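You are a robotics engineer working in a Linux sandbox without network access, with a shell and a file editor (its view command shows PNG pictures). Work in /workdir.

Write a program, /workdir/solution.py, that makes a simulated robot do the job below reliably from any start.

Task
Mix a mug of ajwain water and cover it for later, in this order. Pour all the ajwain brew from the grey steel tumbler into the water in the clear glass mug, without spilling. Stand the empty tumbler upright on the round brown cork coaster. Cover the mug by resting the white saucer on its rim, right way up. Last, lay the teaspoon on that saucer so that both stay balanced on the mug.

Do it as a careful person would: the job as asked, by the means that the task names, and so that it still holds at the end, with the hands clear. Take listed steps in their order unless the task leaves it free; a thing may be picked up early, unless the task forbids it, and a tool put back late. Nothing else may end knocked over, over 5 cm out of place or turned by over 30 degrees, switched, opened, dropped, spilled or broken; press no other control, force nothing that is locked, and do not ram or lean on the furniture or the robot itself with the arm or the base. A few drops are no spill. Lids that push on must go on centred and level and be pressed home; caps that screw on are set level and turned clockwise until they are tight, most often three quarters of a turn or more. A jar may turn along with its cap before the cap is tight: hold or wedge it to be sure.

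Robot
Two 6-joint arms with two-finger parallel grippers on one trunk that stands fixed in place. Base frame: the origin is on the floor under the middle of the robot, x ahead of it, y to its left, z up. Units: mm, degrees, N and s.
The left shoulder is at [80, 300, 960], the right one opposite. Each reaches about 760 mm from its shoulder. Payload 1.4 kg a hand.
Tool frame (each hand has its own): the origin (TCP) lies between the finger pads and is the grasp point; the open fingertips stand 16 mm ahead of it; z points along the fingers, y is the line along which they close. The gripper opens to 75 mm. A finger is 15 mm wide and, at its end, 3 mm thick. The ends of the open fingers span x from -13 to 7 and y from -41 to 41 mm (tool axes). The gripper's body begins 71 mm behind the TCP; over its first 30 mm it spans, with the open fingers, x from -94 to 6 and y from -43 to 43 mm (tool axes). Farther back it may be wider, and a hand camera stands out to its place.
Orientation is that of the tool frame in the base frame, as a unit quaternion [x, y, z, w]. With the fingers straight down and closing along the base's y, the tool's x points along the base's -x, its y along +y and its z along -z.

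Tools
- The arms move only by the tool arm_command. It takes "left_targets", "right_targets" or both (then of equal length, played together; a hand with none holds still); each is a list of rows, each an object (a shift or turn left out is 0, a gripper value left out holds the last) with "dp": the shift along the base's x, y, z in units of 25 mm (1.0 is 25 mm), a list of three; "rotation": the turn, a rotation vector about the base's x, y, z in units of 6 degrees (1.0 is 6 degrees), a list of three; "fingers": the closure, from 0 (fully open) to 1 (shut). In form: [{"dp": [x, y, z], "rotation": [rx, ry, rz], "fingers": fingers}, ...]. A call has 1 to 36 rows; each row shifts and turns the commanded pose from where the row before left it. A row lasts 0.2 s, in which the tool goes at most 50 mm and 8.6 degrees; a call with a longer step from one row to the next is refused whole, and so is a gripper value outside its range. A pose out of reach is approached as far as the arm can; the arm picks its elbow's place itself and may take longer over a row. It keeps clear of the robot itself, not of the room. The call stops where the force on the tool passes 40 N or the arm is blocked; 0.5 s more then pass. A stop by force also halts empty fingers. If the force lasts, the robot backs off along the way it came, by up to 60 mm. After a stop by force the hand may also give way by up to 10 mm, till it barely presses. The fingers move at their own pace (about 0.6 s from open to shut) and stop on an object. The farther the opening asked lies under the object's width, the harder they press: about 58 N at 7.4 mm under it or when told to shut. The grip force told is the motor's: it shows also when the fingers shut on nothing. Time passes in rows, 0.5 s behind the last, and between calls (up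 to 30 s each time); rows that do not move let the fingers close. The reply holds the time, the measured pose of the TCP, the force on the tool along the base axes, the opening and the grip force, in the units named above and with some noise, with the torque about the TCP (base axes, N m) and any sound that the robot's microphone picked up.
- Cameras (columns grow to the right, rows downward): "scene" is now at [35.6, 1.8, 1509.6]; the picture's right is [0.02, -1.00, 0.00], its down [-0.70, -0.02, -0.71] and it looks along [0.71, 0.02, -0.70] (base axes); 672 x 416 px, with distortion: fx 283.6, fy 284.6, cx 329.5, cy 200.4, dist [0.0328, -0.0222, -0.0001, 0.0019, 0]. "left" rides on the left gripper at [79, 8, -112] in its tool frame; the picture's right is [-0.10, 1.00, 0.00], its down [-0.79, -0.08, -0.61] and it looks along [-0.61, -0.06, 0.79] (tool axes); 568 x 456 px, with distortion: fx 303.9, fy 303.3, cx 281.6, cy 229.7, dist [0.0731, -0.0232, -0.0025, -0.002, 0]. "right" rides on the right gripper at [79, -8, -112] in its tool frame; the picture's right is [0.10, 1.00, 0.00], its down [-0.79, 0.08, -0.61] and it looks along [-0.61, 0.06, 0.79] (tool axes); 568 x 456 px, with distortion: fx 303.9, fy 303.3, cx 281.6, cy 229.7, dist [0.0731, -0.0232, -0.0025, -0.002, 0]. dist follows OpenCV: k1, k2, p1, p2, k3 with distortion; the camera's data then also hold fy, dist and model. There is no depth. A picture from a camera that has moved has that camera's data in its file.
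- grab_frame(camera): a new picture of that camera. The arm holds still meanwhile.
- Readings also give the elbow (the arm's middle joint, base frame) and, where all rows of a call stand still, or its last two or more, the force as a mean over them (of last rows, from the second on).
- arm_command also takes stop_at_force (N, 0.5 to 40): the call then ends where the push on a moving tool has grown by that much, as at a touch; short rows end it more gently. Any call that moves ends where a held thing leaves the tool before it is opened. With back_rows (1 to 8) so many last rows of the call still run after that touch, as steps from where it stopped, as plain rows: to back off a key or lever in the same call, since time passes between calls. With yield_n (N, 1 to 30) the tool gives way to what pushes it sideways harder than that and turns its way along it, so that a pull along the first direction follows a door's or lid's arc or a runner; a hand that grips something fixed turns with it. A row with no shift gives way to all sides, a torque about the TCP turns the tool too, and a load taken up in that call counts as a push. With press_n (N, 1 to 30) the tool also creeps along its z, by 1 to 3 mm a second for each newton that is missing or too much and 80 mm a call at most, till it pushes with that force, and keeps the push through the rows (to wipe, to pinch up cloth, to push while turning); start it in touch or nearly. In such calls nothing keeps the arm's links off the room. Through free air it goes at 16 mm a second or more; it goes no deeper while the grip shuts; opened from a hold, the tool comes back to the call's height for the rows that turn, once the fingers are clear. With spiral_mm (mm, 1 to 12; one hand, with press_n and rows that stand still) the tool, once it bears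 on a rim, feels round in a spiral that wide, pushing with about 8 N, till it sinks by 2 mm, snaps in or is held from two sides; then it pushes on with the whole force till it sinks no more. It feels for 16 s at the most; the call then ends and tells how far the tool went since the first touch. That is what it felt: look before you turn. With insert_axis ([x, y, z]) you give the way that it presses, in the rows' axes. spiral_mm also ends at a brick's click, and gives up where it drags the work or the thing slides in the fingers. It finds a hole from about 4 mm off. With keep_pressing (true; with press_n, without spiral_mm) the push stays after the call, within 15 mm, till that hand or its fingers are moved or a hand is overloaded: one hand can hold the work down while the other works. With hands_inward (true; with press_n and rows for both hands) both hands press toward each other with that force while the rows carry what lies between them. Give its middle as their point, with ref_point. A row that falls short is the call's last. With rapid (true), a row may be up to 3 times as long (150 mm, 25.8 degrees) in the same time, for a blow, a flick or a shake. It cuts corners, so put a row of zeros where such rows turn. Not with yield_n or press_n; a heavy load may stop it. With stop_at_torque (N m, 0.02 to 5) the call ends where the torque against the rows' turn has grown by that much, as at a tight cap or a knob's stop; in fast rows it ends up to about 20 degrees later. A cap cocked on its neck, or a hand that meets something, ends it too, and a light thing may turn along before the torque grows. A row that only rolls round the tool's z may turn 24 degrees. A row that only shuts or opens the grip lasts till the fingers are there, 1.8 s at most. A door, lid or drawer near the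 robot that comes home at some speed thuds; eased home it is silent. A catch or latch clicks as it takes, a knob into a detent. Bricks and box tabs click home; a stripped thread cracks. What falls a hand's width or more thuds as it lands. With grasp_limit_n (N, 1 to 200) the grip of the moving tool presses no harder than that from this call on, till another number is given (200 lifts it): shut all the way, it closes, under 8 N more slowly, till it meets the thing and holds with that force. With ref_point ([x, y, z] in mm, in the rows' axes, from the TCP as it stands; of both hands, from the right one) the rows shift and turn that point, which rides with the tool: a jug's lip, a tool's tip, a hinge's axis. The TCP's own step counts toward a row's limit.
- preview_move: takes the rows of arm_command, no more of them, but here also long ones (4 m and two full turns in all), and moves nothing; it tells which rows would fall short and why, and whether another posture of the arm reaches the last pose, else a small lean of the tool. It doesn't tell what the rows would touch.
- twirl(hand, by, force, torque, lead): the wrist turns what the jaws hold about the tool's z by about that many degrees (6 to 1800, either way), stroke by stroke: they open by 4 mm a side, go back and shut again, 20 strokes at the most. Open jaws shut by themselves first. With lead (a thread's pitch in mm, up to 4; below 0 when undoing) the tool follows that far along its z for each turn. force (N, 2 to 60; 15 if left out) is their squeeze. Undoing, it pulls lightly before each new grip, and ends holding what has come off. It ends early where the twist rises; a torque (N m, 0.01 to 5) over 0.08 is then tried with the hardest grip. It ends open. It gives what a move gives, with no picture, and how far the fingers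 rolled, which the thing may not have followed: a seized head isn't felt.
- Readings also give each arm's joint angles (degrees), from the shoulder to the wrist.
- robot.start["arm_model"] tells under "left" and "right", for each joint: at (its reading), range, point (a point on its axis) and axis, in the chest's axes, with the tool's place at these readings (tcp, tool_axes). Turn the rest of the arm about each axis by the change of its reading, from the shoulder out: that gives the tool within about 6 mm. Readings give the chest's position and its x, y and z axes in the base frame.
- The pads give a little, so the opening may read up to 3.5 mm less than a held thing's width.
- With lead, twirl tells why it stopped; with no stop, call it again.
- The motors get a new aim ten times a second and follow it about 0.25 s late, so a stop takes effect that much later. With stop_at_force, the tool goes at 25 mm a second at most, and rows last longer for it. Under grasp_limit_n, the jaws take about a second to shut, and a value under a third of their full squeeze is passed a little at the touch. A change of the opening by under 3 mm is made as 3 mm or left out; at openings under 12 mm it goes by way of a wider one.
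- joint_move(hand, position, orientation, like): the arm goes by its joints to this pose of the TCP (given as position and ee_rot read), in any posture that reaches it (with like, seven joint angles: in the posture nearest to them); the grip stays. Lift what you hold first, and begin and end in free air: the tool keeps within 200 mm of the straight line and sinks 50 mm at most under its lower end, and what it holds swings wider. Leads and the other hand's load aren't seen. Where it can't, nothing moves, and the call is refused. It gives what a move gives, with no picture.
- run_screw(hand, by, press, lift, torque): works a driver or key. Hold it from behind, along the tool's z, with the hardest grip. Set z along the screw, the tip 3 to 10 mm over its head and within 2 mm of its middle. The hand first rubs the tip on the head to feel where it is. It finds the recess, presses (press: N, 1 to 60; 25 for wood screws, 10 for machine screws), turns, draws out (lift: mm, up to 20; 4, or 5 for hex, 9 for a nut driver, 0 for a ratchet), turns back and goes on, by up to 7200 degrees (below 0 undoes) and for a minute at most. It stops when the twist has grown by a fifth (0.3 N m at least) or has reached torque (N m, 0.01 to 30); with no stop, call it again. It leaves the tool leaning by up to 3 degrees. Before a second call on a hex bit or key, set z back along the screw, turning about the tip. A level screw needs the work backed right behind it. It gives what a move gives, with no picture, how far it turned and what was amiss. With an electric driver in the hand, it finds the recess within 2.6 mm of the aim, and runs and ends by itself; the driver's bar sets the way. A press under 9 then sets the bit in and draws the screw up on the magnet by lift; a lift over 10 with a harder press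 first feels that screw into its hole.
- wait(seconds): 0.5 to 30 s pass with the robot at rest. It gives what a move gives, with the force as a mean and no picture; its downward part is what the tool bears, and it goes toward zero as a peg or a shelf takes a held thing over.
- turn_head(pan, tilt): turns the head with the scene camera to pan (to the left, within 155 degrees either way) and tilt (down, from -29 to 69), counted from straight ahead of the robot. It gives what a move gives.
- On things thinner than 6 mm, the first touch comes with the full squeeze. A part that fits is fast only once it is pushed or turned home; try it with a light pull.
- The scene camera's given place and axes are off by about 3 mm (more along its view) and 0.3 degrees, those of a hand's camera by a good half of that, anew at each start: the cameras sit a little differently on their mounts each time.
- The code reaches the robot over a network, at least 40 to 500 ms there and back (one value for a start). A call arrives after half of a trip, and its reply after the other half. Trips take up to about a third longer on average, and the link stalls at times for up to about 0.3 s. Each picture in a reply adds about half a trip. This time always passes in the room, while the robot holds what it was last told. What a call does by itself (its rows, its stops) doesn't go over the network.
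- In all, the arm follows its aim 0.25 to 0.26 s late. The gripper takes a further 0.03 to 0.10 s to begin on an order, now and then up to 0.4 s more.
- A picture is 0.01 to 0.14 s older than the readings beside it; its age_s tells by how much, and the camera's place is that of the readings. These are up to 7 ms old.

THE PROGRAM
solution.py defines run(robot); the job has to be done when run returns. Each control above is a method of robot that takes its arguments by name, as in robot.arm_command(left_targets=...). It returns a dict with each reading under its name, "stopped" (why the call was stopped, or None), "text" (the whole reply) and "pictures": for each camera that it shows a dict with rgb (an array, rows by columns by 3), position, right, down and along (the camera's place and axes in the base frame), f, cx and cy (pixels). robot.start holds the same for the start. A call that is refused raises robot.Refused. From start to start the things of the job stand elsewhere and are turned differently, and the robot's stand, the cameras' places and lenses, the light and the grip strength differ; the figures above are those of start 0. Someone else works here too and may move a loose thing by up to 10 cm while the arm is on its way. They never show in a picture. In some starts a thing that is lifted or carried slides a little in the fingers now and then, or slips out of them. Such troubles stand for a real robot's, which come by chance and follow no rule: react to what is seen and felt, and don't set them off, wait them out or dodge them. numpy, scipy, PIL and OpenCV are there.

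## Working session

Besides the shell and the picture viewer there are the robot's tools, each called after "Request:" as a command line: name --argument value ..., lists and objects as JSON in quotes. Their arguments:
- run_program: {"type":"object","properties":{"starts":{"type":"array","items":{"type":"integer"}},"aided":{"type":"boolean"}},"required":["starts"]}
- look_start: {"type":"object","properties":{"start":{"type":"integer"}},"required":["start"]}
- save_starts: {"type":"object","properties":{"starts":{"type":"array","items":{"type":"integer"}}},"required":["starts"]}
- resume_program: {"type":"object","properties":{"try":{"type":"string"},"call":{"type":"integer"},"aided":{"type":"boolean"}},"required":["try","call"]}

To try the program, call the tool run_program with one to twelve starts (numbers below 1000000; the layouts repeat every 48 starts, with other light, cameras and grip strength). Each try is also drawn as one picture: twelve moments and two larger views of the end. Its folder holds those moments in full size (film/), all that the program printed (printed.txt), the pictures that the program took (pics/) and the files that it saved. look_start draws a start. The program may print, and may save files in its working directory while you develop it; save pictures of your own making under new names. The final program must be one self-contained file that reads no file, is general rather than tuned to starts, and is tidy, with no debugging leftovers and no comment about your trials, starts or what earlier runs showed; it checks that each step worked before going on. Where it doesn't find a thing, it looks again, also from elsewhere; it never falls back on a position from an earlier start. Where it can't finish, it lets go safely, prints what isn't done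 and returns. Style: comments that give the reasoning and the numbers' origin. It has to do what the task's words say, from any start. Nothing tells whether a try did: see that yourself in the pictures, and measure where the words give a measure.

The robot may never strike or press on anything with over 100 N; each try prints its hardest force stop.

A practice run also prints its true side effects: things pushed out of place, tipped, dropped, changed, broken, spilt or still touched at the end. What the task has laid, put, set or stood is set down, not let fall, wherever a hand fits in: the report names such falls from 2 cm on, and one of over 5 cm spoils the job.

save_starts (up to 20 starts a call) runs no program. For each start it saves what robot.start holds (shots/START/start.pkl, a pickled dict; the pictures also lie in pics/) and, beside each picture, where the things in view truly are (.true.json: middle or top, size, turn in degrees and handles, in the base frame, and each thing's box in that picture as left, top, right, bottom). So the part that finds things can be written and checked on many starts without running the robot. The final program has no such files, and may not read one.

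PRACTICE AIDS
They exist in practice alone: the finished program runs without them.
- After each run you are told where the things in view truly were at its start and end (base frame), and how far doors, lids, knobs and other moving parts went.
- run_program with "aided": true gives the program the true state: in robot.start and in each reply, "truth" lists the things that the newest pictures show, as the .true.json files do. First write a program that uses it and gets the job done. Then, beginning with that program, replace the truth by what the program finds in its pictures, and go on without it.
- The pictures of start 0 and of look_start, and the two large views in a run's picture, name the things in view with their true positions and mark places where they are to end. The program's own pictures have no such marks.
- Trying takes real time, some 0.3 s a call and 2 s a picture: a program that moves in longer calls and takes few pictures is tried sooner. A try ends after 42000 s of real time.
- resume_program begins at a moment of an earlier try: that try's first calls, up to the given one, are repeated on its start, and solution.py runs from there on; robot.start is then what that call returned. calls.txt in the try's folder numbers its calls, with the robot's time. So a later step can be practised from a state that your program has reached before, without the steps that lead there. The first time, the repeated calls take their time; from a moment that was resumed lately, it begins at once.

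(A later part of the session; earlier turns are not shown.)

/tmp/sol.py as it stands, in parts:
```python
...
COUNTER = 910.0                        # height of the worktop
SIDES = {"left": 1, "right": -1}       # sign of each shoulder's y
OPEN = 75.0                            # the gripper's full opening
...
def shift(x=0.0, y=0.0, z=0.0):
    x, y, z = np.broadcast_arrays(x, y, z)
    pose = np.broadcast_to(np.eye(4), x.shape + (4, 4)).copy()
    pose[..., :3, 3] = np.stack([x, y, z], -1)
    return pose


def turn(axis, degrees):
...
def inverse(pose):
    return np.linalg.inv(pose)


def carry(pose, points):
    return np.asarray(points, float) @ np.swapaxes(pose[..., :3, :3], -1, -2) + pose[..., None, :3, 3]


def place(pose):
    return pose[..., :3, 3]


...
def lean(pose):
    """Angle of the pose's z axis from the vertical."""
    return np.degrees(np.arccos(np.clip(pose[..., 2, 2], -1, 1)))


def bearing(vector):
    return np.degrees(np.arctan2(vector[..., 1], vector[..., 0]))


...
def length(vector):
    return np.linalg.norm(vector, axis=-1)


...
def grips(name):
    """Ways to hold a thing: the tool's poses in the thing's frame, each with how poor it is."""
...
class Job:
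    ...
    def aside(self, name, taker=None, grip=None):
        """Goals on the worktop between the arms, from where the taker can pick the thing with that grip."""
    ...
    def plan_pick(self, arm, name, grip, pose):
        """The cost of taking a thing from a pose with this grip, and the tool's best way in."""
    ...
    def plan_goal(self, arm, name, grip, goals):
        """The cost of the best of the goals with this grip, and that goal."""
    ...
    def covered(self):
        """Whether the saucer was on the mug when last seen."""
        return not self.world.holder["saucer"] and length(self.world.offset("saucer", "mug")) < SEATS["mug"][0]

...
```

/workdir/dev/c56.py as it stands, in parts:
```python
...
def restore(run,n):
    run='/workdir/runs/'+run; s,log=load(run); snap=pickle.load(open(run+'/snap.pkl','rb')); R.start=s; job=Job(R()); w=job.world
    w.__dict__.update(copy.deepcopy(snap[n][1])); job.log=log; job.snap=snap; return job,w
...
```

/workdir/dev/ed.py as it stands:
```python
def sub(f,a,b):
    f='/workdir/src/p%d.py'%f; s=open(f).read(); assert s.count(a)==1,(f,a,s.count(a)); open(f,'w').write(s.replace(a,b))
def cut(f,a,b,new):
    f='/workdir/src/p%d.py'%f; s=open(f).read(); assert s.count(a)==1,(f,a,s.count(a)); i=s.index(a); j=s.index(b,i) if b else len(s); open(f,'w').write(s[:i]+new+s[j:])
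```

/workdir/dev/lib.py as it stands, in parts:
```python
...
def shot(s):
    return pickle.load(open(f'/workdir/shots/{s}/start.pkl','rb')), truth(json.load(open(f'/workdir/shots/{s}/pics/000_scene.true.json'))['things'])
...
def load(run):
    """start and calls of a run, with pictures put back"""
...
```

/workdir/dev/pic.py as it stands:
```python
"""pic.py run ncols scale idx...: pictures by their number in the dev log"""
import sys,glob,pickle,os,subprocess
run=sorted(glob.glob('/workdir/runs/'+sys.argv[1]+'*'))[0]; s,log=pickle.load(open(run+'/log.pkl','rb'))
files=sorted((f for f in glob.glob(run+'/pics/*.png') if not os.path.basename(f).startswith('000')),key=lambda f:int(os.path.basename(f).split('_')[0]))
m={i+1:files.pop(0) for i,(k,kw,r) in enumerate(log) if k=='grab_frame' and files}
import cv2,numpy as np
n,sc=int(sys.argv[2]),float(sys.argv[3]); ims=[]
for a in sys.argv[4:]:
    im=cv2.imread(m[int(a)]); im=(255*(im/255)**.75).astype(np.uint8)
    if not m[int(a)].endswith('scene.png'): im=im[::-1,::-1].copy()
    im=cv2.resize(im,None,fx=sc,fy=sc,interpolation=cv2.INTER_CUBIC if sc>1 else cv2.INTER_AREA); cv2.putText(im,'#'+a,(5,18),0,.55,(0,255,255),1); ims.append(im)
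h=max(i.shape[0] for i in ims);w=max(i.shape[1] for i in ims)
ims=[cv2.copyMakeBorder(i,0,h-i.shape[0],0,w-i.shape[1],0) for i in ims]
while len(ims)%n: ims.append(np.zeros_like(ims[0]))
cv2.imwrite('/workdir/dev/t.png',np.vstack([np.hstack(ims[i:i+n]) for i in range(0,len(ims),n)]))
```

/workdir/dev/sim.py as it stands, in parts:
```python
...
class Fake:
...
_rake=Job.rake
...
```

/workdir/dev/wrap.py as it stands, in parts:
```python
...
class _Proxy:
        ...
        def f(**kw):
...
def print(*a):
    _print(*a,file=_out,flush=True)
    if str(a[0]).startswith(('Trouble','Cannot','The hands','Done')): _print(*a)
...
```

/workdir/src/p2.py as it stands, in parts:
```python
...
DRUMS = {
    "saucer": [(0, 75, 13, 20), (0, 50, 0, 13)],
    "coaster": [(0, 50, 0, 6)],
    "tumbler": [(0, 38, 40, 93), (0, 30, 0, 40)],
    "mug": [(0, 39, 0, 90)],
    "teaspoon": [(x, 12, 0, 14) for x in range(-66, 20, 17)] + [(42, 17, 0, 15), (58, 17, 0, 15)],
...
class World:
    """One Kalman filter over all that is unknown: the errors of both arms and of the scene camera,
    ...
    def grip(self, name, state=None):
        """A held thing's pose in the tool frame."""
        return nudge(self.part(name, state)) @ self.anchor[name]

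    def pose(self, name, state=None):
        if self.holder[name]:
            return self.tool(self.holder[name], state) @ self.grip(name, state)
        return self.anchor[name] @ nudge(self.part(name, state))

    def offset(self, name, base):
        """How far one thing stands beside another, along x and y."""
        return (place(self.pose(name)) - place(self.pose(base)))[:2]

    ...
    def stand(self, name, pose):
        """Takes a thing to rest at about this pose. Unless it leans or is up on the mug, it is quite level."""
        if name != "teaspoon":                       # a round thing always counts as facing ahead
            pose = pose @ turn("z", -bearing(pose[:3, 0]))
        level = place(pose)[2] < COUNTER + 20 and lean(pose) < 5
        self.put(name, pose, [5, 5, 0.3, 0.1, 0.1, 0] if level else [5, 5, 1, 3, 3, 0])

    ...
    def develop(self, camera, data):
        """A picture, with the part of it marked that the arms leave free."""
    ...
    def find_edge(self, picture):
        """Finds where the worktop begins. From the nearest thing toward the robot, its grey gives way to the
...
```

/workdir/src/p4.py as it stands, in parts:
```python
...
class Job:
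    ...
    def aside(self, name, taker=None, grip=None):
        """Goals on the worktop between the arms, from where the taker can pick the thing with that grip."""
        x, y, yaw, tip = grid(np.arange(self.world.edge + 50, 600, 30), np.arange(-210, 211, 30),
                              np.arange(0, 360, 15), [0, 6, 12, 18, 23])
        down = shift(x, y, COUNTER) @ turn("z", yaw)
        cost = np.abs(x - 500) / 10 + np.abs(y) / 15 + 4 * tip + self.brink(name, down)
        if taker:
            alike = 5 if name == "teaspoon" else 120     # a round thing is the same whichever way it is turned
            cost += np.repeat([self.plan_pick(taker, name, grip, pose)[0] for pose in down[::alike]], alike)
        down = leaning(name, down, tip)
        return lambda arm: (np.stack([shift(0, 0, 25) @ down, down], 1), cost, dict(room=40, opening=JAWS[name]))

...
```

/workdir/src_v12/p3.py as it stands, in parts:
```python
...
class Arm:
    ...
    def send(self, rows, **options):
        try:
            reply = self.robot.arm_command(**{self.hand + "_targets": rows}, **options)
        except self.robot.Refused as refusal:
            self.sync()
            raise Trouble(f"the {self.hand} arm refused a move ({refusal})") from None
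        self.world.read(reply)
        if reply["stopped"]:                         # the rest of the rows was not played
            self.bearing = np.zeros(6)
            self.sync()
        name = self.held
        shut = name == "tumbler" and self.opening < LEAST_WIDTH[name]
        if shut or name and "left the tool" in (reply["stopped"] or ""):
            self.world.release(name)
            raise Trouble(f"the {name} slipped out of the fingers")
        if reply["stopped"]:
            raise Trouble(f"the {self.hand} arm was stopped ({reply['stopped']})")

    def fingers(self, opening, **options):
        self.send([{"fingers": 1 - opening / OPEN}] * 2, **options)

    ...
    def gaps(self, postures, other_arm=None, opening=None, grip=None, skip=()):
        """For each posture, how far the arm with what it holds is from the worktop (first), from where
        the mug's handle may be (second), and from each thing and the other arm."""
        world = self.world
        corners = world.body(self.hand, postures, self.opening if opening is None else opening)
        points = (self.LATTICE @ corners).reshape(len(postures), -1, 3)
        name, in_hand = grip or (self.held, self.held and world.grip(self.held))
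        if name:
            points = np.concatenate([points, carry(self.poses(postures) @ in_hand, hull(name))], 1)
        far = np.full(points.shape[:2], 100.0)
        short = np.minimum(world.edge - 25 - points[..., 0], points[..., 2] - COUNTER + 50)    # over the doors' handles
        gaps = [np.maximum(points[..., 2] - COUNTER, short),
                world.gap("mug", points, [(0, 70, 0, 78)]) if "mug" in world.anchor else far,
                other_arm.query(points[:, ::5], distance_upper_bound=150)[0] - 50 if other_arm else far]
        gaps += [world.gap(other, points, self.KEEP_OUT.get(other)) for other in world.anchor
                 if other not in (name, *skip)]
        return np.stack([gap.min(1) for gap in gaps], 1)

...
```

```bash
cd /workdir; grep -v "line \|settle" runs/045_start243/dev.txt | tail -50 | cut -c1-170; echo ======; grep -v "line \|settle" runs/045_start360/dev.txt | tail -52 | cut -c1-170
```

```text
fetch tumbler 14.537762382387834 13.408910179857768 False
PICK tumbler left 0
     #33 scene sau+ coa+ tum+ mug+ tea+
     #34 left  sau+ coa+ tum+ mug+0.72
     #36 scene sau+ coa+ tum+ mug+ tea+
     #37 left  sau+ coa+ tum+0.71
 107 #42 jaws0   l  w 63.8 | est [396.9 154.5 956.5] 0 | 
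     #44 grip  tum w63.8 [-5.  0. -0. -0. -2.  0.] d5 h28 p30 lean 2
fetch tumbler 14.94193754088744 0 False
     #46 grip  tum w65.0 [ 17.  -0. -13.   0.  30.  -0.] d20 h53 p-0 lean 30
     #47 scene sau+ mug+0.73 tea+
     #48 left  sau+ tum+ mug+ d[13.2 -1.1 -4.8 -0.  -5.6 -0.4]
fetch tumbler 16.211831811224776 0 False
     #50 grip  tum w65.0 [ 0.  0. -0. -0.  0. -0.] d20 h53 p-1 lean 1
     #51 scene sau+ coa+ tum+ mug+ tea+
     #52 left  tum+  find-mug? d[13.5 -1.  -5.5 -0.1 -5.1 -0.7]
water nan nan
     #56 left  tum- mug+0.68
     #57 grip  tum w63.8 [-3.  0. -1.  0.  2.  2.] d23 h53 p-2 lean 44
     #59 grip  tum w63.8 [-0.  1. -0.  0.  0.  0.] d23 h53 p-3 lean 60
     #61 grip  tum w63.8 [-0.  0. -1. -0.  0.  0.] d24 h52 p-3 lean 83
     #63 grip  tum w63.8 [-0.  0. -0. -0.  0. -0.] d24 h52 p-3 lean 106
     #69 grip  tum w63.8 [ 0.  0.  0. -0. -0. -0.] d24 h52 p-3 lean 0
water nan nan
fetch tumbler inf 0 False
fetch tumbler inf 0.0 False
Trouble: neither arm can take the tumbler to its place.
fetch tumbler inf 0 False
fetch tumbler inf 0.0 False
Trouble: neither arm can take the tumbler to its place.
fetch tumbler inf 0 False
fetch tumbler inf 0.0 False
Trouble: neither arm can take the tumbler to its place.
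fetch tumbler inf 0 False
fetch tumbler inf 0.0 False
Trouble: neither arm can take the tumbler to its place.
fetch tumbler inf 0 False
fetch tumbler inf 0.0 False
Trouble: neither arm can take the tumbler to its place.
fetch tumbler inf 0 False
fetch tumbler inf 0.0 False
Trouble: neither arm can take the tumbler to its place.
fetch tumbler inf 0 False
fetch tumbler inf 0.0 False
Trouble: neither arm can take the tumbler to its place.
Cannot go on: 7 attempts have failed. Not done, or not checked at the end: stand the tumbler on the coaster; cover the mug with the saucer; lay the teaspoon on the saucer
     #72 grip  tum w63.5 [ 0.  0.  1. -0.  0.  0.] d23 h53 p-3 lean 6
SET tumbler [376.6   0.  912.7] lean 6 pitch 3
 225 #77 jaws75  l  w 74.5 | est [376.2   1.7 956.5] 0 | 
 231 #80 jaws74  l  w 74.5 | est [376.2   1.7 956.5] 0 | 
======
PICK tumbler left 0
     #34 scene sau+ coa+ tum+ mug+ tea+
     #35 left  coa+ tum+0.74
     #37 scene sau+ coa+ mug+ tea+  find-tum?
     #38 left  coa+ tum+
 131 #41 jaws0   l  w 67.3 | est [636.9 323.  956.4] 0 | 
     #43 grip  tum w67.3 [-2.  1. -2.  0. -1. -1.] d8 h29 p29 lean 1
fetch tumbler inf 0 False
fetch tumbler 24.4098456975524 64.86054442143195 True
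     #45 grip  tum w67.3 [ 0. -0. -2. -0.  0.  0.] d10 h29 p29 lean 1
SET tumbler [555.8 210.  910. ] lean 0 pitch 29
 155 #51 jaws75  l  w 75.1 | est [556.2 209.3 956.5] 0 | 
fetch tumbler 120.94856679520788 64.85972081425756 False
PICK tumbler right 4
     #58 scene  find-tum?
     #59 right coa+ tum+
     #61 scene sau+ coa+ mug+ tea+  find-tum?
     #62 right coa+ tum+
 193 #64 jaws0   r  w 63.3 | est [556.4 207.6 956.6] 0 | 
     #66 grip  tum w63.3 [-1. -0. -2.  0. -0.  0.] d16 h37 p12 lean 0
fetch tumbler 25.56352281052086 0 False
     #68 grip  tum w63.3 [  2.   0.  -6.  -0. -14.   1.] d21 h32 p26 lean 14
     #69 scene coa+ tea+  find-mug?
     #70 right coa+ tum+ mug- find-mug? d[ 9.2  0.5  4.6 -0.3 -1.3  1. ]
     #72 left  mug+0.74
fetch tumbler inf 0 False
fetch tumbler inf 57.04209663000444 False
Trouble: neither arm can take the tumbler to its place.
fetch tumbler inf 0 False
fetch tumbler inf 57.04209663000444 False
Trouble: neither arm can take the tumbler to its place.
fetch tumbler inf 0 False
fetch tumbler inf 57.04209663000444 False
Trouble: neither arm can take the tumbler to its place.
fetch tumbler inf 0 False
fetch tumbler inf 57.04209663000444 False
Trouble: neither arm can take the tumbler to its place.
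fetch tumbler inf 0 False
fetch tumbler inf 57.04209663000444 False
Trouble: neither arm can take the tumbler to its place.
fetch tumbler inf 0 False
fetch tumbler inf 57.04209663000444 False
Trouble: neither arm can take the tumbler to its place.
fetch tumbler inf 0 False
fetch tumbler inf 57.04209663000444 False
Trouble: neither arm can take the tumbler to its place.
Cannot go on: 7 attempts have failed. Not done, or not checked at the end: pour the brew into the mug; stand the tumbler on the coaster; cover the mug with the saucer; la
     #75 grip  tum w63.3 [-0.  0. -0.  0.  0. -0.] d20 h33 p26 lean 1
SET tumbler [525.8 210.  910. ] lean 0 pitch 26
 270 #82 jaws75  r  w 75.1 | est [533.  217.3 956.5] 0 | 
REFUSED arm_command -0.0013333333333331865 is not a number from 0 to 1
The hands are not clear: the right arm refused a move (-0.0013333333333331865 is not a number from 0 to 1).
```

```bash
cd /workdir/dev; python pic.py 045_start243 3 0.9 44 46 47 52 63 69; cp t.png t1.png; python pic.py 045_start360 3 0.9 62 66 68 69 70 75; cp t.png t2.png; grep -n "line \|settle\|grip " ../runs/045_start360/dev.txt | tail -14 | cut -c1-150
```

```text
29: 149 #47 line    l err [-0.7  0.   0.7  0.1  0.3 -0.1] w 67.3 | est [555.1 209.9 973.4] 2 | 
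30: 149 #47 settle  l err [-0.7  0.   0.7  0.1  0.3 -0.1] w 67.3 | est [555.1 209.9 973.4] 2 | 
32: 157 #52 line    l err [ 0.5  0.6 -1.6  0.3  0.2  0.2] w 75.1 | est [556.2 209.3 956.5] 0 | 
33: 160 #53 line    l err [ 0.9  0.4 -1.   0.3  0.3  0.1] w 75.1 | est [556.2 209.3 956.5] 0 | 
40: 191 #63 line    r err [ 0.2 -1.   1.3  0.3 -0.2 -0.3] w 75.1 | est [556.4 207.6 956.6] 0 | 
41: 191 #63 settle  r err [ 0.2 -1.   1.3  0.3 -0.2 -0.3] w 75.1 | est [556.4 207.6 956.6] 0 | 
43: 195 #65 line    r err [ 1.2 -0.7 -4.9 -0.  -0.  -0.2] w 63.3 | est [558.1 206.7 982.2] 0 | 
44:     #66 grip  tum w63.3 [-1. -0. -2.  0. -0.  0.] d16 h37 p12 lean 0
46:     #68 grip  tum w63.3 [  2.   0.  -6.  -0. -14.   1.] d21 h32 p26 lean 14
72:     #75 grip  tum w63.3 [-0.  0. -0.  0.  0. -0.] d20 h33 p26 lean 1
74: 260 #76 line    r err [ 2.1  1.9 -2.3  0.1 -0.1 -0.3] w 63.3 | est [527.7 211.9 969.6] 1 | 
75: 260 #76 settle  r err [ 2.1  1.9 -2.3  0.1 -0.1 -0.3] w 63.3 | est [527.7 211.9 969.6] 1 | 
77: 273 #83 line    r err [-0.1 -0.6 -8.8 -0.7  0.6 -0. ] w 75.1 | est [533.  217.3 956.5] 0 | 
78: 276 #84 line    r err [-0.1 -0.2 -3.4 -0.3  0.3  0.2] w 75.1 | est [533.  217.3 956.5] 0 | 
```

View /workdir/dev/t1.png

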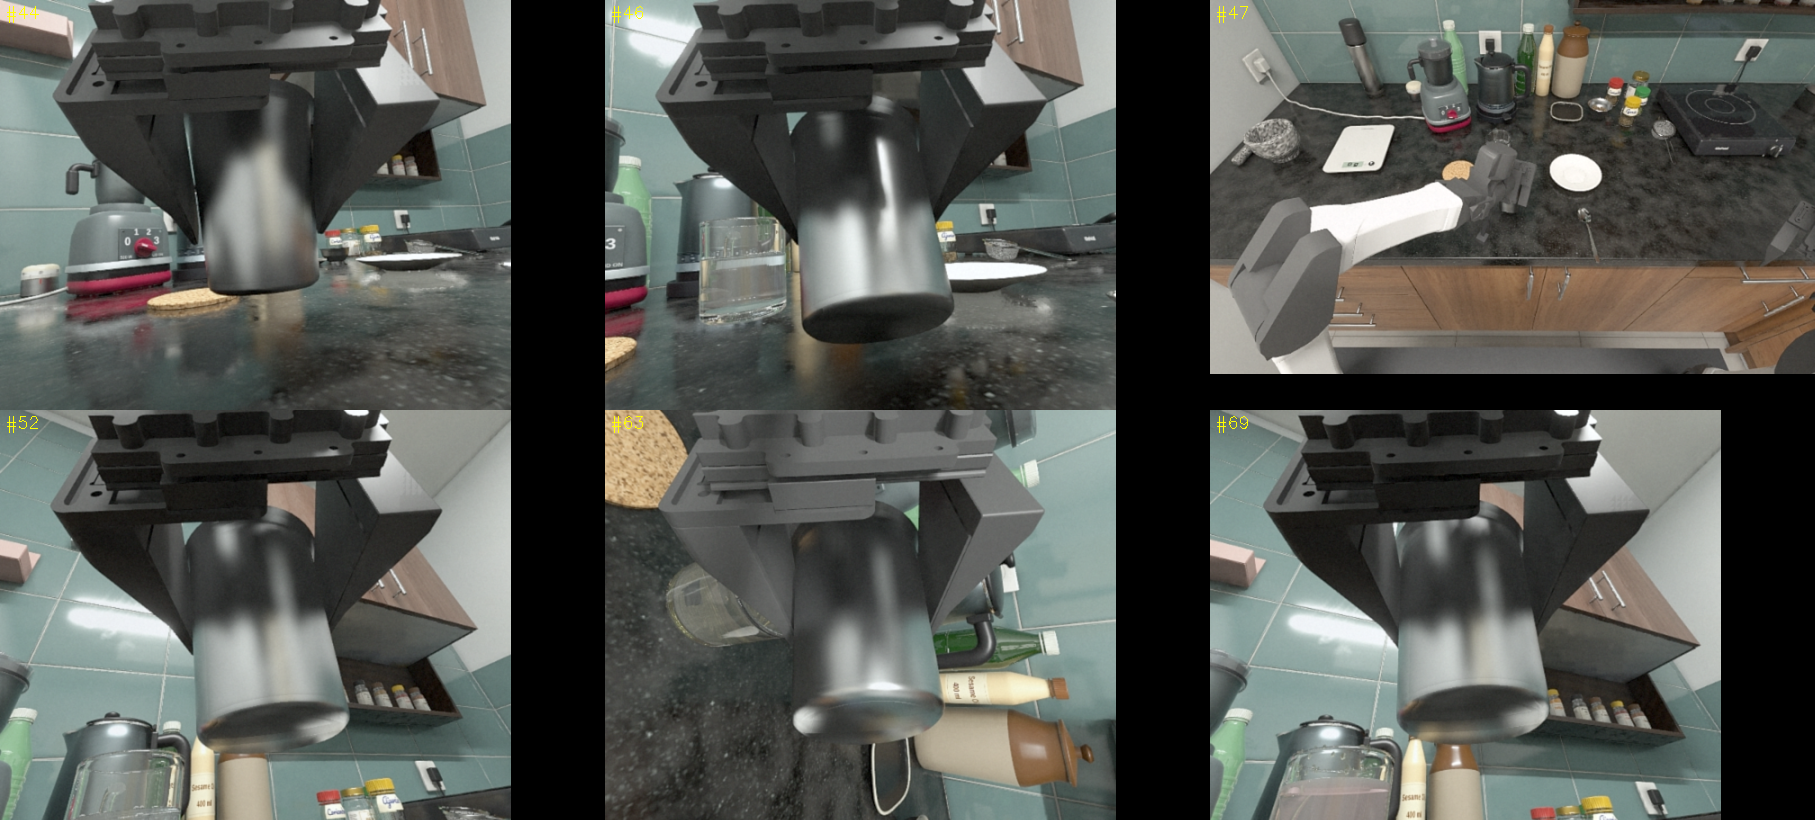

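View /workdir/dev/t2.png

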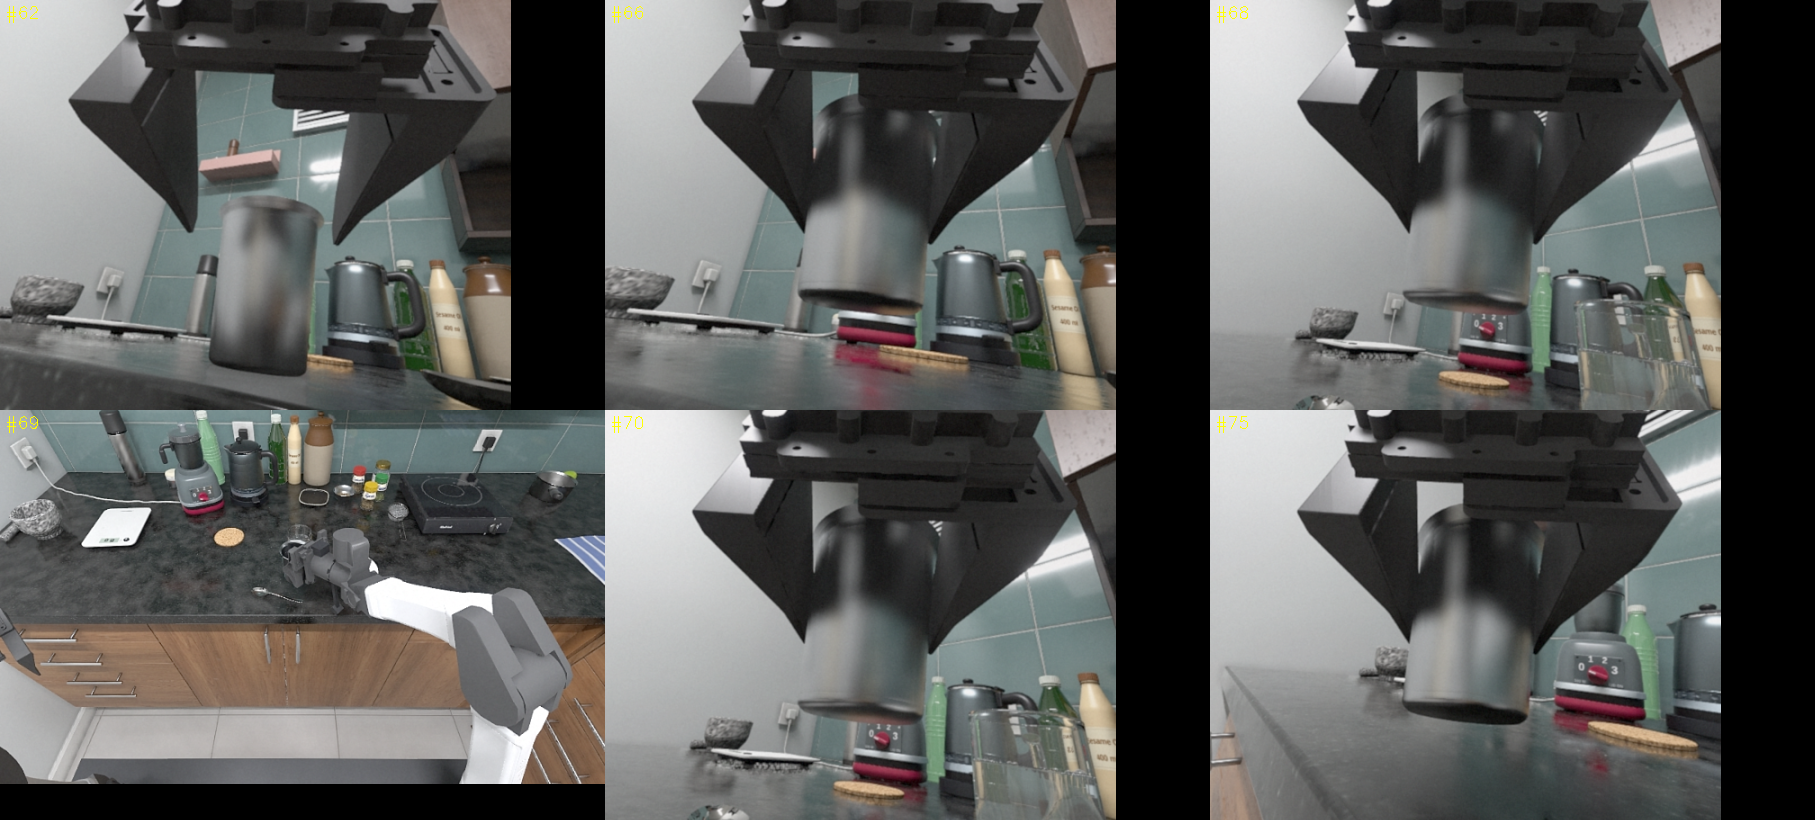

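```bash
cd /workdir/dev; cat > c65.py <<'E'
from c56 import *
for run,n in (('045_start243',69),('045_start360',72)):
    job,w=restore(run,n)
    n0=[k for k in job.snap if job.snap[k][0]=='scene' and k<33][-1]
    w.__dict__.update(copy.deepcopy(job.snap[n0][1])); w.find_edge(w.develop('scene',job.log[n0-1][2]['pictures']['scene'])); print('edge',w.edge)
    w.__dict__.update(copy.deepcopy(job.snap[n][1]))
    holder=job.arms[w.holder['tumbler']]; goals=job.on_coaster if n==69 else job.over_mug
    holds=job.holds('tumbler',goals); G=[g for g,_ in grips('tumbler')]
    print([(round(c),a.hand,np.argmin([abs(g-q).sum() for q in G])) for c,a,g in holds if np.isfinite(c)])
    ys=np.arange(-210,211,30)
    for x in np.arange(w.edge+50,600,30)[:5]:
        print('pick',x,np.array([job.plan_pick(holds[0][1],'tumbler',holds[0][2],shift(x,y,COUNTER))[0] for y in ys]).round())
    poses,cost,how=job.aside('tumbler')(holder)
    for x in np.arange(w.edge+50,600,30)[:5]:
        row=[]
        for y in ys:
            m=length(place(poses[:,1])[:,:2]-[x,y])<1
            row.append(job.plan_goal(holder,'tumbler',inverse(w.grip('tumbler')),lambda a:(poses[m],cost[m],how))[0])
        print('put ',x,np.round(row))
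E
python c65.py
```

```text
edge 326.59004046394364
[(0, 'left', np.int64(0)), (10, 'right', np.int64(0)), (30, 'left', np.int64(1)), (37, 'right', np.int64(1)), (74, 'left', np.int64(4)), (86, 'right', np.int64(4)), (90, 'left', np.int64(2)), (95, 'right', np.int64(2)), (280, 'left', np.int64(3)), (284, 'right', np.int64(3))]
pick 376.59004046394364 [inf inf inf inf inf inf inf inf inf inf inf inf inf inf inf]
pick 406.59004046394364 [inf inf inf inf inf inf inf inf inf inf inf inf inf inf inf]
pick 436.59004046394364 [inf inf inf inf inf inf inf inf inf inf inf inf inf inf inf]
pick 466.59004046394364 [inf inf inf inf inf inf inf inf inf inf inf inf inf inf inf]
pick 496.59004046394364 [inf inf inf inf inf inf inf inf inf inf inf inf inf inf inf]
put  376.59004046394364 [ inf  inf 151.  73.  71.  69.  67.  65.  67.  69.  71.  74.  76.  79.  81.]
put  406.59004046394364 [ inf  inf 173.  94.  88.  86.  84.  82.  83.  85.  88.  90.  92.  95.  97.]
put  436.59004046394364 [ inf  inf 206. 117. 104. 102. 100.  98. 100. 102. 104. 106. 108. 110. 112.]
put  466.59004046394364 [ inf  inf 201. 155. 126.  99.  97.  95.  97.  99. 101. 103. 105. 107. 109.]
put  496.59004046394364 [ inf  inf  inf  inf 148.  99.  94.  97. 101. 100. 117. 155. 165. 149. 110.]
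edge 475.7881677950809
[(57, 'right', np.int64(4)), (264, 'right', np.int64(1)), (301, 'right', np.int64(2)), (611, 'right', np.int64(3))]
pick 525.7881677950809 [inf inf inf inf inf inf inf inf inf inf inf inf inf inf inf]
pick 555.7881677950809 [inf inf inf inf inf inf inf inf inf inf inf inf inf inf inf]
pick 585.7881677950809 [inf inf inf inf inf inf inf inf inf inf inf inf inf inf inf]
put  525.7881677950809 [ inf  inf  inf 134.  89. 113.  inf  inf  inf  inf  inf  inf 138.  71.  48.]
put  555.7881677950809 [ inf  inf  inf  inf  inf  64. 211.  inf  inf  inf  inf  inf  inf  72.  inf]
put  585.7881677950809 [ inf  inf  inf  inf  inf 114.  51.  71. 102.  inf  inf  inf  inf  inf  inf]
```

```bash
cd /workdir/dev; python - <<'E'
from ed import *
sub(3,'''        if name:
            points = np.concatenate([points, carry''','''        if name and name not in skip:
            points = np.concatenate([points, carry''')
sub(3,'{"fingers": 1 - opening / OPEN}','{"fingers": max(1 - opening / OPEN, 0)}')
sub(4,'''            cost += np.repeat([self.plan_pick(taker, name, grip, pose)[0] for pose in down[::alike]], alike)
''','''            picks = [self.plan_pick(taker, name, grip, pose)[0] for pose in down[::alike]]
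            cost += np.repeat(np.minimum(picks, 1000), alike)        # where it can't, a later move may still help
''')
E
python c65.py; cat sim.py; echo; echo =====; cat sim2.py
```

```text
edge 326.59004046394364
[(0, 'left', np.int64(0)), (10, 'right', np.int64(0)), (30, 'left', np.int64(1)), (37, 'right', np.int64(1)), (74, 'left', np.int64(4)), (86, 'right', np.int64(4)), (90, 'left', np.int64(2)), (95, 'right', np.int64(2)), (280, 'left', np.int64(3)), (284, 'right', np.int64(3))]
pick 376.59004046394364 [26. 47.  2.  0.  0.  0.  0.  0.  0.  1.  1.  1.  1.  2.  2.]
pick 406.59004046394364 [35. 53.  3.  0.  0.  0.  0.  0.  0.  0.  0.  1.  1.  1.  1.]
pick 436.59004046394364 [49. 49.  4.  0.  0.  0.  0.  0.  0.  0.  0.  0.  0.  1.  1.]
pick 466.59004046394364 [34. 56. 37.  0.  0.  0.  0.  0.  0.  0.  0.  0.  0.  0.  0.]
pick 496.59004046394364 [72. 68. 36.  0.  0.  0.  0.  0.  0.  0.  0.  0.  0.  0.  0.]
put  376.59004046394364 [ inf  inf 151.  73.  71.  69.  67.  65.  67.  69.  71.  74.  76.  79.  81.]
put  406.59004046394364 [ inf  inf 173.  94.  88.  86.  84.  82.  83.  85.  88.  90.  92.  95.  97.]
put  436.59004046394364 [ inf  inf 206. 117. 104. 102. 100.  98. 100. 102. 104. 106. 108. 110. 112.]
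put  466.59004046394364 [ inf  inf 201. 155. 126.  99.  97.  95.  97.  99. 101. 103. 105. 107. 109.]
put  496.59004046394364 [ inf  inf  inf  inf 148.  99.  94.  97. 101. 100. 117. 155. 165. 149. 110.]
edge 475.7881677950809
[(57, 'right', np.int64(4)), (264, 'right', np.int64(1)), (301, 'right', np.int64(2)), (611, 'right', np.int64(3))]
pick 525.7881677950809 [ 3. 20. 21.  8.  6. 24. 34. 28. 16. 28. 37. 40. 40. 12.  1.]
pick 555.7881677950809 [56. 56. 56. 56. 44. 12. 18. 22. 33. 42. 41. 35. 42. 27.  5.]
pick 585.7881677950809 [inf inf inf inf inf inf inf inf inf inf inf inf inf inf inf]
put  525.7881677950809 [ inf  inf  inf 134.  89. 113.  inf  inf  inf  inf  inf  inf 138.  71.  48.]
put  555.7881677950809 [ inf  inf  inf  inf  inf  64. 211.  inf  inf  inf  inf  inf  inf  72.  inf]
put  585.7881677950809 [ inf  inf  inf  inf  inf 114.  51.  71. 102.  inf  inf  inf  inf  inf  inf]
"""offline: perfect arms, no pictures; exercises the planning on the saved layouts"""
import lib; from lib import *
import traceback
class Fake:
    class Refused(Exception): pass
    def __init__(s,start): s.start=start; s.cmd={h:read_pose(start,h) for h in SIDES}; s.w={h:75. for h in SIDES}; s.rows=0; s.calls=0; s.want=None; s.handle=None; s.near=(99,None); s.job=None; s.minx={}
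    def rep(s):
        r={'stopped':None}
        for h in SIDES: r[h+'_position']=place(s.cmd[h]); r[h+'_ee_rot']=Rotation.from_matrix(s.cmd[h][:3,:3]).as_quat(); r[h+'_grip_width']=s.w[h]; r[h+'_joint angles']=0
        return r
    def arm_command(s,left_targets=None,right_targets=None,**k):
        h='left' if left_targets else 'right'; rows=left_targets or right_targets; assert len(rows)<=36,len(rows); s.calls+=1; s.rows+=len(rows)
        for row in rows:
            dp=25*np.array(row.get('dp',[0,0,0])); ro=6*np.array(row.get('rotation',[0,0,0])); assert length(dp)<50 and length(ro)<8.6,(dp,ro)
            p=place(s.cmd[h])+dp; s.cmd[h]=nudge(np.r_[0,0,0,ro])@s.cmd[h]; s.cmd[h][:3,3]=p
            if s.handle is not None and length((place(s.cmd[h])-s.handle[0])[:2])<260:
                pts=carry(s.cmd[h],(mesh(6,4,6)@blocks(s.w[h],SIDES[h])).reshape(-1,3)); g=length(pts[:,None]-s.handle).min()-5
                if g<s.near[0]: s.near=(g,s.want)
            if s.job is not None and s.job.arms[h].held:
                n=s.job.arms[h].held; x=place(s.cmd[h]@s.job.world.grip(n))[0]; s.minx[n]=min(s.minx.get(n,999),x)
            if 'fingers' in row: s.w[h]=75*(1-row['fingers']) or {'tumbler':64.5,'saucer':3,'teaspoon':6}[s.want]
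        return s.rep()
    def wait(s,**k): return s.rep()
    def joint_move(s,**k): return s.rep()
    def turn_head(s,**k): return s.rep()
lib.ATTEMPTS=1
Arm.STICTION=Arm.STICTION*0; Arm.SOFTNESS=Arm.SOFTNESS*0
_bring=Job.bring; _sd=Job.set_down; _pick=Job.pick; _hover=Job.hover
_rake=Job.rake
def go(seed,move=None):
    d,T=shot(seed); f=Fake(d); out=[]
    if move: move(T)
    m=[t for t in json.load(open(f'/workdir/shots/{seed}/pics/000_scene.true.json'))['things'] if t['name']=='glass mug'][0]
    f.handle=carry(T['mug']@turn('z',m['yaw']),[[r,0,z] for r,z in ((45,75),(55,75),(62,68),(64,58),(64,48),(62,38),(55,30),(45,26))])
    def look(self,camera,sought=(),anywhere=False):
        for name in sought:
            if name not in self.world.anchor: self.world.stand(name,T[name])
        return {n:True for n in DRUMS}
    door=[t['centre'][0] for t in json.load(open(f'/workdir/shots/{seed}/pics/000_scene.true.json'))['things'] if 'counter cupboard' in t['name']]
    World.find_edge=lambda w,p: setattr(w,'edge',door[0]-41 if door else 383 if seed==7 else 333)
    Job.look=look; Job.check_grip=lambda *a:None; Job.picture=lambda *a:None; World.water_colour=lambda *a:np.full(2,np.nan); World.dark_share=lambda *a:1
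    def pick(self,arm,name,grip):
        f.job=self; f.want=name; g=np.argmin([abs(g-grip).sum() for g,_ in grips(name)]); out.append('%s:%s%d'%(name[:3],arm.hand[0].upper(),g)); return _pick(self,arm,name,grip)
    Job.pick=pick
    def rk(self):
        f.want='teaspoon'; _rake(self); out.append('RAKE>%s'%place(self.world.pose('teaspoon'))[:2].round())
    Job.rake=rk
    lib.print=lambda *a: out.append('%.0f%s'%(a[2],'r' if a[4] else '')) if a[0]=='fetch' else a[0]=='tint' or out.append(' '.join(map(str,a)))
    def sd(self,arm,pose):
        n=arm.held; b={'tumbler':'coaster','saucer':'mug','teaspoon':'saucer'}[n]; q,sl=arm.solve(self.tool_for(arm,pose)); off=length((place(pose)-place(self.world.pose(b)))[:2])
        if n!='saucer': out.append('[off %.0f lean %.0f sl %.0f gap %.0f]'%(off,lean(pose),sl,arm.gaps(q[None],opening=JAWS[n],skip=[b,'mug'][:1+(n=='teaspoon')])[0,2:].min()))
        return _sd(self,arm,pose)
    def br(self,name,goals,*a,**k):
        arm,goal=_bring(self,name,goals,*a,**k)
        if lean(goal[-1])>90:
            lips=self.world.grip(name)@turn('z',bearing(-goal[-1][2,:2]))@shift(37,0,93); beyond=(place(lips)-[-6,0,16])@[-.82,0,.57]
            out.append('<spin %.0f wet %.0f el %.0f>'%(abs(bearing(-goal[-1][2,:2])),beyond,arm.solve(self.tool_for(arm,goal))[0][:,2].min()))
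        return arm,goal
    Job.bring=br
    Job.set_down=sd; World.dark_share=lambda w,p:float(place(w.pose('teaspoon'))[2]>950)
    t=time.time()
    try: run(f)
    except Exception as e: out.append('FAIL '+repr(e)+' @'+'>'.join(fr.name for fr in traceback.extract_tb(e.__traceback__)[2:]))
    print(seed,'%.0fs'%(time.time()-t),f.rows//5,' '.join(out),'HANDLE %.0f %s'%f.near if f.near[0]<15 else '','x',' '.join('%.0f(%+.0f)'%(v,v-place(T[n])[0]) for n,v in f.minx.items()),flush=True)
if __name__=='__main__':
    for s in eval(sys.argv[1]): go(s)

=====
from sim import *
rng=np.random.default_rng(int(sys.argv[1]))
for s in eval(sys.argv[2]):
    def move(T):
        for _ in range(200):
            a=rng.uniform(-80,80); d=rng.uniform(40,100)*np.array([np.cos(np.radians(a)),np.sin(np.radians(a))])
            P=shift(d[0],d[1],0)@T['teaspoon']@turn('z',rng.uniform(-15,15)); pts=carry(P,[[x,0,0] for x in range(-72,73,12)])
            if all(length((pts-place(T[n]))[:,:2]).min()>r+20 for n,r in (('mug',60),('saucer',78),('tumbler',37),('coaster',50))): break
        else: P=T['teaspoon']
        T['teaspoon']=P; print('(%.0f %.0f %.0f)'%(*place(P)[:2],bearing(P[:3,0])),end=' ')
    go(s,move)
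```

```bash
cd /workdir/dev; cat > sim3.py <<'E'
"""offline, with random slides, slips, moves and stops"""
import sim; from sim import *
lib.ATTEMPTS=7
RAD={'mug':62,'saucer':78,'tumbler':38,'coaster':50,'teaspoon':14}
def free(w,n,P):
    pts=carry(P,[[x,0,0] for x in range(-72,73,12)]) if n=='teaspoon' else place(P)[None]
    if pts[:,0].min()<w.edge+RAD[n]*.6 or pts[:,0].max()>830: return False
    for o in DRUMS:
        if o==n or w.holder[o]: continue
        q=carry(w.pose(o),[[x,0,0] for x in range(-72,73,12)]) if o=='teaspoon' else place(w.pose(o))[None]
        if length(pts[:,None,:2]-q[:,:2]).min()<RAD[n]+RAD[o]+5: return False
    return True
def go3(seed,rs):
    rng=np.random.default_rng([seed,rs]); d,T=shot(seed); f=Fake(d); out=[]; left={'slide':rng.integers(0,3),'slip':rng.random()<.3,'move':rng.random()<.5,'stop':rng.random()<.2}
    mover=rng.choice(list(DRUMS))
    def look(self,camera,sought=(),anywhere=False):
        w=self.world; f.job=self
        for name in sought:
            if name not in w.anchor: w.stand(name,T[name])
        if left['move'] and f.want and list(sought)==[mover] and camera=='scene' and not w.holder[mover] and place(w.pose(mover))[2]<COUNTER+2 and not (mover=='coaster' and length(w.offset('tumbler','coaster'))<50 and not w.holder['tumbler']) and not (mover=='mug' and self.covered()):
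            left['move']=0
            for _ in range(100):
                a=rng.uniform(-np.pi,np.pi); v=rng.uniform(30,100)*np.array([np.cos(a),np.sin(a)]); P=shift(*v)@w.pose(mover)@turn('z',rng.uniform(-15,15))
                if free(w,mover,P) and min(length((place(P)-a.chain.base)[:2]) for a in self.arms.values())<(600 if mover=='teaspoon' else 700): w.stand(mover,P); out.append('MOVE-%s%s'%(mover[:3],place(P)[:2].round())); break
        return {n:True for n in DRUMS}
    def cg(self,arm):
        w=self.world; n=arm.held
        if n!='teaspoon' and left['slide'] and rng.random()<.25 and lean(w.pose(n))<30:
            left['slide']-=1
            if n=='tumbler': x,z,sw=rng.uniform(-5,18),rng.uniform(-13,6),rng.uniform(-15,32); S=shift(x,0,z)@turn('y',sw)
            else: x,z,sw=rng.uniform(-8,8),rng.uniform(0,8),rng.uniform(-20,20); S=shift(x,0,z)@turn('y',sw)
            w.anchor[n]=S@w.anchor[n]; out.append('SLIDE-%s(%.0f %.0f %.0f)'%(n[:3],x,z,sw))
        return 1
    ac=Fake.arm_command
    def cmd(left_targets=None,right_targets=None,**k):
        h='left' if left_targets else 'right'; rows=left_targets or right_targets
        for r in rows: assert 0<=r.get('fingers',0)<=1
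        stop=None; w=f.job and f.job.world; n=f.job and f.job.arms[h].held
        if f.want and 'fingers' not in rows[0] and left['stop'] and rng.random()<.03: left['stop']=0; stop='force'; rows=rows[:len(rows)//2+1]; out.append('STOP')
        r=ac(f,**{h+'_targets':rows}); r['stopped']=stop
        if n and n!='tumbler' and left['slip'] and rng.random()<.2 and 'fingers' not in rows[0]:
            P=f.cmd[h]@w.grip(n); P=shift(*place(P)[:2],COUNTER)@turn('z',bearing(P[:3,0]))
            if free(w,n,P): left['slip']=0; f.w[h]=r[h+'_grip_width']=0; r['stopped']='left the tool'; out.append('SLIP-%s%s'%(n[:3],place(P)[:2].round()))
        for k in SIDES: r[k+'_grip_width']+=.1
        return r
    f.arm_command=cmd
    door=[t['centre'][0] for t in json.load(open(f'/workdir/shots/{seed}/pics/000_scene.true.json'))['things'] if 'counter cupboard' in t['name']]
    World.find_edge=lambda w,p: setattr(w,'edge',door[0]-41 if door else 383 if seed==7 else 333)
    Job.look=look; Job.check_grip=cg; Job.picture=lambda *a:None; World.water_colour=lambda *a:np.full(2,np.nan); World.dark_share=lambda w,p:float(place(w.pose('teaspoon'))[2]>950)
    def pick(self,arm,name,grip):
        f.job=self; f.want=name; g=np.argmin([abs(g-grip).sum() for g,_ in grips(name)]); out.append('%s:%s%d'%(name[:3],arm.hand[0].upper(),g)); return sim._pick(self,arm,name,grip)
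    Job.pick=pick
    def rk(self):
        f.want='teaspoon'; sim._rake(self); out.append('RAKE')
    Job.rake=rk
    lib.print=lambda *a: a[0]=='fetch' or out.append(' '.join(map(str,a)).replace('Trouble: ','!')[:60])
    t=time.time()
    try: run(f)
    except Exception as e: out.append('CRASH '+repr(e)+' @'+'>'.join(fr.name for fr in traceback.extract_tb(e.__traceback__)[2:]))
    out=[k+('x%d'%n if (n:=len(list(g)))>1 else '') for k,g in itertools.groupby(out)]
    w=f.job.world; print('OK ' if out[-1]=='Done.' else 'BAD',seed,rs,'%.0fs'%(time.time()-t),' '.join(out)[:900],'off %.0f'%length(w.offset('tumbler','coaster')),flush=True)
if __name__=='__main__':
    for s in eval(sys.argv[2]): go3(s,int(sys.argv[1]))
E
export OMP_NUM_THREADS=1; timeout 500 python sim3.py 1 "[3,24,5,6]"
```

```text
OK  3 1 18s tum:L0 MOVE-coa[641. 146.] sau:L1 tea:R6 Done. off 4
OK  24 1 106s tum:L0 tum:R4 tum:L1 sau:R1 tea:R0 Done. off 12
OK  5 1 19s tum:L0 sau:R0 tea:R15 Done. off 0
OK  6 1 109s tum:R0 MOVE-tum[550.  -4.] tum:R0 sau:R1 tea:R21 Done. off 16
```

```bash
cd /workdir/dev; sed -i "s/'slide':rng.integers(0,3),'slip':rng.random()<.3,'move':rng.random()<.5,'stop':rng.random()<.2/'slide':rng.integers(1,3),'slip':rng.random()<.5,'move':rng.random()<.8,'stop':rng.random()<.3/; s/left\['slide'\] and rng.random()<.25/left['slide'] and rng.random()<.35/" sim3.py; export OMP_NUM_THREADS=1; (nohup python sim3.py 2 "list(range(0,48,2))" > /tmp/s3a.txt 2>&1 &) ; sleep 3; (nohup python sim3.py 2 "list(range(1,48,2))" > /tmp/s3b.txt 2>&1 &); sleep 570; cat /tmp/s3a.txt /tmp/s3b.txt | cut -c1-420
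```

```text
OK  0 2 62s tum:R0 SLIDE-tum(6 4 16) SLIDE-tum(15 3 3) tum:L0 MOVE-sau[ 651. -264.] sau:R0 tea:R15 STOP !the right arm was stopped (force). tea:R15 Done. off 0
OK  2 2 18s tum:L0 SLIDE-tum(3 6 15) sau:R0 SLIDE-sau(7 3 -2) MOVE-tea[406. -65.] tea:L6 Done. off 0
OK  4 2 23s tum:L0 MOVE-mug[609. -91.] SLIDE-tum(-2 -4 14) sau:R1 tea:R12 Done. off 0
OK  6 2 180s tum:R0 SLIDE-tum(-3 -8 12) SLIDE-tum(11 3 10) tum:R1 sau:R1 MOVE-tea[ 480. -327.] tea:R21 Done. off 12
OK  8 2 52s tum:L0 MOVE-tum[493.  76.] tum:L0 tea:R11 sau:R0 SLIDE-sau(4 5 0) tea:R16 Done. off 0
OK  10 2 49s tum:L0 SLIDE-tum(9 -9 1) SLIDE-tum(16 -3 13) tum:L0 STOP !the left arm was stopped (force). sau:R1 tea:L6 Done. off 0
OK  1 2 42s tum:R0 MOVE-tum[499. 111.] tum:R0 SLIDE-tum(-1 -10 5) SLIDE-tum(6 -1 9) STOP !the right arm was stopped (force). sau:R0 tea:L21 Done. off 0
OK  3 2 32s tum:L0 STOP !the left arm was stopped (force). tum:L0 SLIDE-tum(6 -7 -14) SLIDE-tum(-5 5 -1) tum:L0 sau:L1 tea:R6 Done. off 0
OK  5 2 29s tum:L0 SLIDE-tum(6 -9 -10) SLIDE-tum(-3 -3 8) MOVE-coa[727. 152.] sau:R0 tea:R15 Done. off 0
OK  7 2 21s tum:R0 SLIDE-tum(1 -10 4) sau:R0 SLIP-sau[ 706. -366.] !the saucer slipped out of the fingers. sau:R0 tea:R6 Done. off 0
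OK  9 2 27s tum:L0 SLIDE-tum(2 -11 17) sau:R0 tea:R6 Done. off 0
OK  11 2 35s tum:L0 SLIDE-tum(4 3 8) sau:R1 MOVE-tea[491. -16.] tea:L0 Done. off 0
OK  13 2 32s tum:R1 SLIDE-tum(4 -4 0) sau:R0 MOVE-tea[391. -45.] tea:R12 Done. off 8
OK  15 2 20s tum:L0 MOVE-mug[600. -19.] sau:R0 tea:R15 Done. off 0
OK  17 2 144s tum:L0 SLIDE-tum(14 -2 30) MOVE-mug[493. -87.] SLIDE-tum(5 -11 14) tum:L0 STOP !the left arm was stopped (force). tea:R21 sau:R0 tea:L15 Done. off 0
OK  19 2 50s tum:L0 SLIDE-tum(4 1 17) STOP !the left arm was stopped (force). MOVE-coa[750. 281.] sau:R1 tea:R6 Done. off 0
OK  21 2 19s tum:L0 SLIDE-tum(-2 -3 3) MOVE-coa[662. 354.] sau:R1 tea:L6 Done. off 0
OK  23 2 33s tum:L0 tea:L21 MOVE-sau[ 750. -365.] sau:R1 tea:R15 Done. off 0
```

```bash
sleep 560; tail -n +7 /tmp/s3a.txt | cut -c1-520; tail -n +13 /tmp/s3b.txt | cut -c1-520
```

```text
OK  12 2 226s tum:L0 MOVE-tum[613. 262.] tum:L0 SLIDE-tum(8 2 24) sau:R1 SLIDE-sau(3 7 16) tea:R15 Done. off 0
OK  14 2 79s tum:R0 MOVE-mug[ 711. -154.] STOP !the right arm was stopped (force). tum:L0 SLIDE-tum(6 6 12) sau:R1 tea:R15 Done. off 8
OK  16 2 37s tum:L0 tea:L21 MOVE-sau[ 618. -246.] sau:R0 tea:R15 Done. off 0
OK  18 2 41s tum:L0 SLIDE-tum(15 -11 -12) tum:L0 STOP !the left arm was stopped (force). MOVE-coa[690. 124.] sau:R1 tea:R21 Done. off 0
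OK  20 2 65s tum:L0 SLIDE-tum(4 0 23) SLIDE-tum(4 -3 28) STOP !the left arm was stopped (force). tum:L0 sau:R1 MOVE-tea[ 463. -222.] tea:R15 Done. off 0
OK  22 2 75s tum:R4 tea:L0 MOVE-tea[ 614. -166.] RAKE tea:R16 tea:R14 sau:R1 SLIDE-sau(7 4 11) SLIDE-sau(-4 3 -11) tea:R0 Done. off 0
OK  24 2 161s tum:L0 tum:R4 SLIDE-tum(6 -7 12) SLIDE-tum(17 -4 19) tum:R4 tum:L1 MOVE-coa[753. 263.] sau:R1 tea:R0 Done. off 0
OK  26 2 25s tum:L0 MOVE-tum[442. 175.] tum:L0 sau:R0 SLIP-sau[ 630. -257.] !the saucer slipped out of the fingers. sau:R0 tea:L21 Done. off 0
OK  25 2 127s tum:R0 tum:R2 SLIDE-tum(-4 4 24) SLIDE-tum(6 1 0) tum:R2 MOVE-sau[ 726. -329.] sau:R0 tea:R6 Done. off 14
OK  27 2 24s tum:L0 MOVE-tum[436. 179.] tum:L0 SLIDE-tum(-0 -8 0) sau:R1 tea:R12 Done. off 0
OK  29 2 38s tum:L0 MOVE-tum[423. 203.] tum:L0 SLIDE-tum(3 -2 -10) sau:R0 SLIDE-sau(-1 3 -17) tea:R16 Done. off 0
OK  31 2 78s tum:R0 MOVE-tum[421.  77.] tum:R0 SLIDE-tum(-4 -10 4) tum:L0 sau:R1 tea:R15 Done. off 0
OK  33 2 27s tum:L1 SLIDE-tum(16 -12 -15) MOVE-coa[685. 277.] sau:R0 tea:L21 SLIP-tea[ 449. -148.] !the teaspoon slipped out of the fingers. tea:L21 Done. off 0
OK  35 2 33s tum:L0 SLIDE-tum(-1 -4 -6) tum:L0 STOP !the left arm was stopped (force). MOVE-sau[ 647. -195.] sau:R0 tea:L6 Done. off 0
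```

```bash
pgrep -af sim3; tail -n +15 /tmp/s3a.txt | cut -c1-520; tail -n +19 /tmp/s3b.txt | cut -c1-520; cd /workdir; diff <(cat src_v12/p*.py) <(cat src/p*.py) | grep -c '^[<>]'
```

```text
OK  28 2 55s tum:L0 SLIDE-tum(3 6 -1) tea:R21 MOVE-sau[ 447. -183.] sau:L0 tea:L15 Done. off 0
OK  30 2 318s tum:L0 SLIDE-tum(5 2 13) SLIDE-tum(13 -10 11) STOP !the left arm was stopped (force). tum:L3 sau:R1 SLIP-sau[ 654. -197.] !the saucer slipped out of the fingers. sau:R0 MOVE-tea[ 471. -127.] tea:R21 Done. off 0
OK  37 2 575s tum:L0 SLIDE-tum(1 -4 -10) MOVE-mug[626. -16.] SLIDE-tum(16 -9 13) STOP !the left arm was stopped (force). tum:L0 tum:L2 sau:R1 tea:R21 Done. off 0
OK  39 2 20s tum:L0 SLIDE-tum(13 -1 4) MOVE-coa[580. 160.] STOP !the left arm was stopped (force). sau:R1 tea:R15 Done. off 0
OK  41 2 33s tum:L0 MOVE-tum[453. 180.] tum:L0 SLIDE-tum(1 -12 18) sau:R1 tea:R12 Done. off 0
OK  43 2 37s tum:L0 SLIDE-tum(17 -6 24) sau:R0 MOVE-tea[ 443. -193.] tea:R16 Done. off 0
46
```

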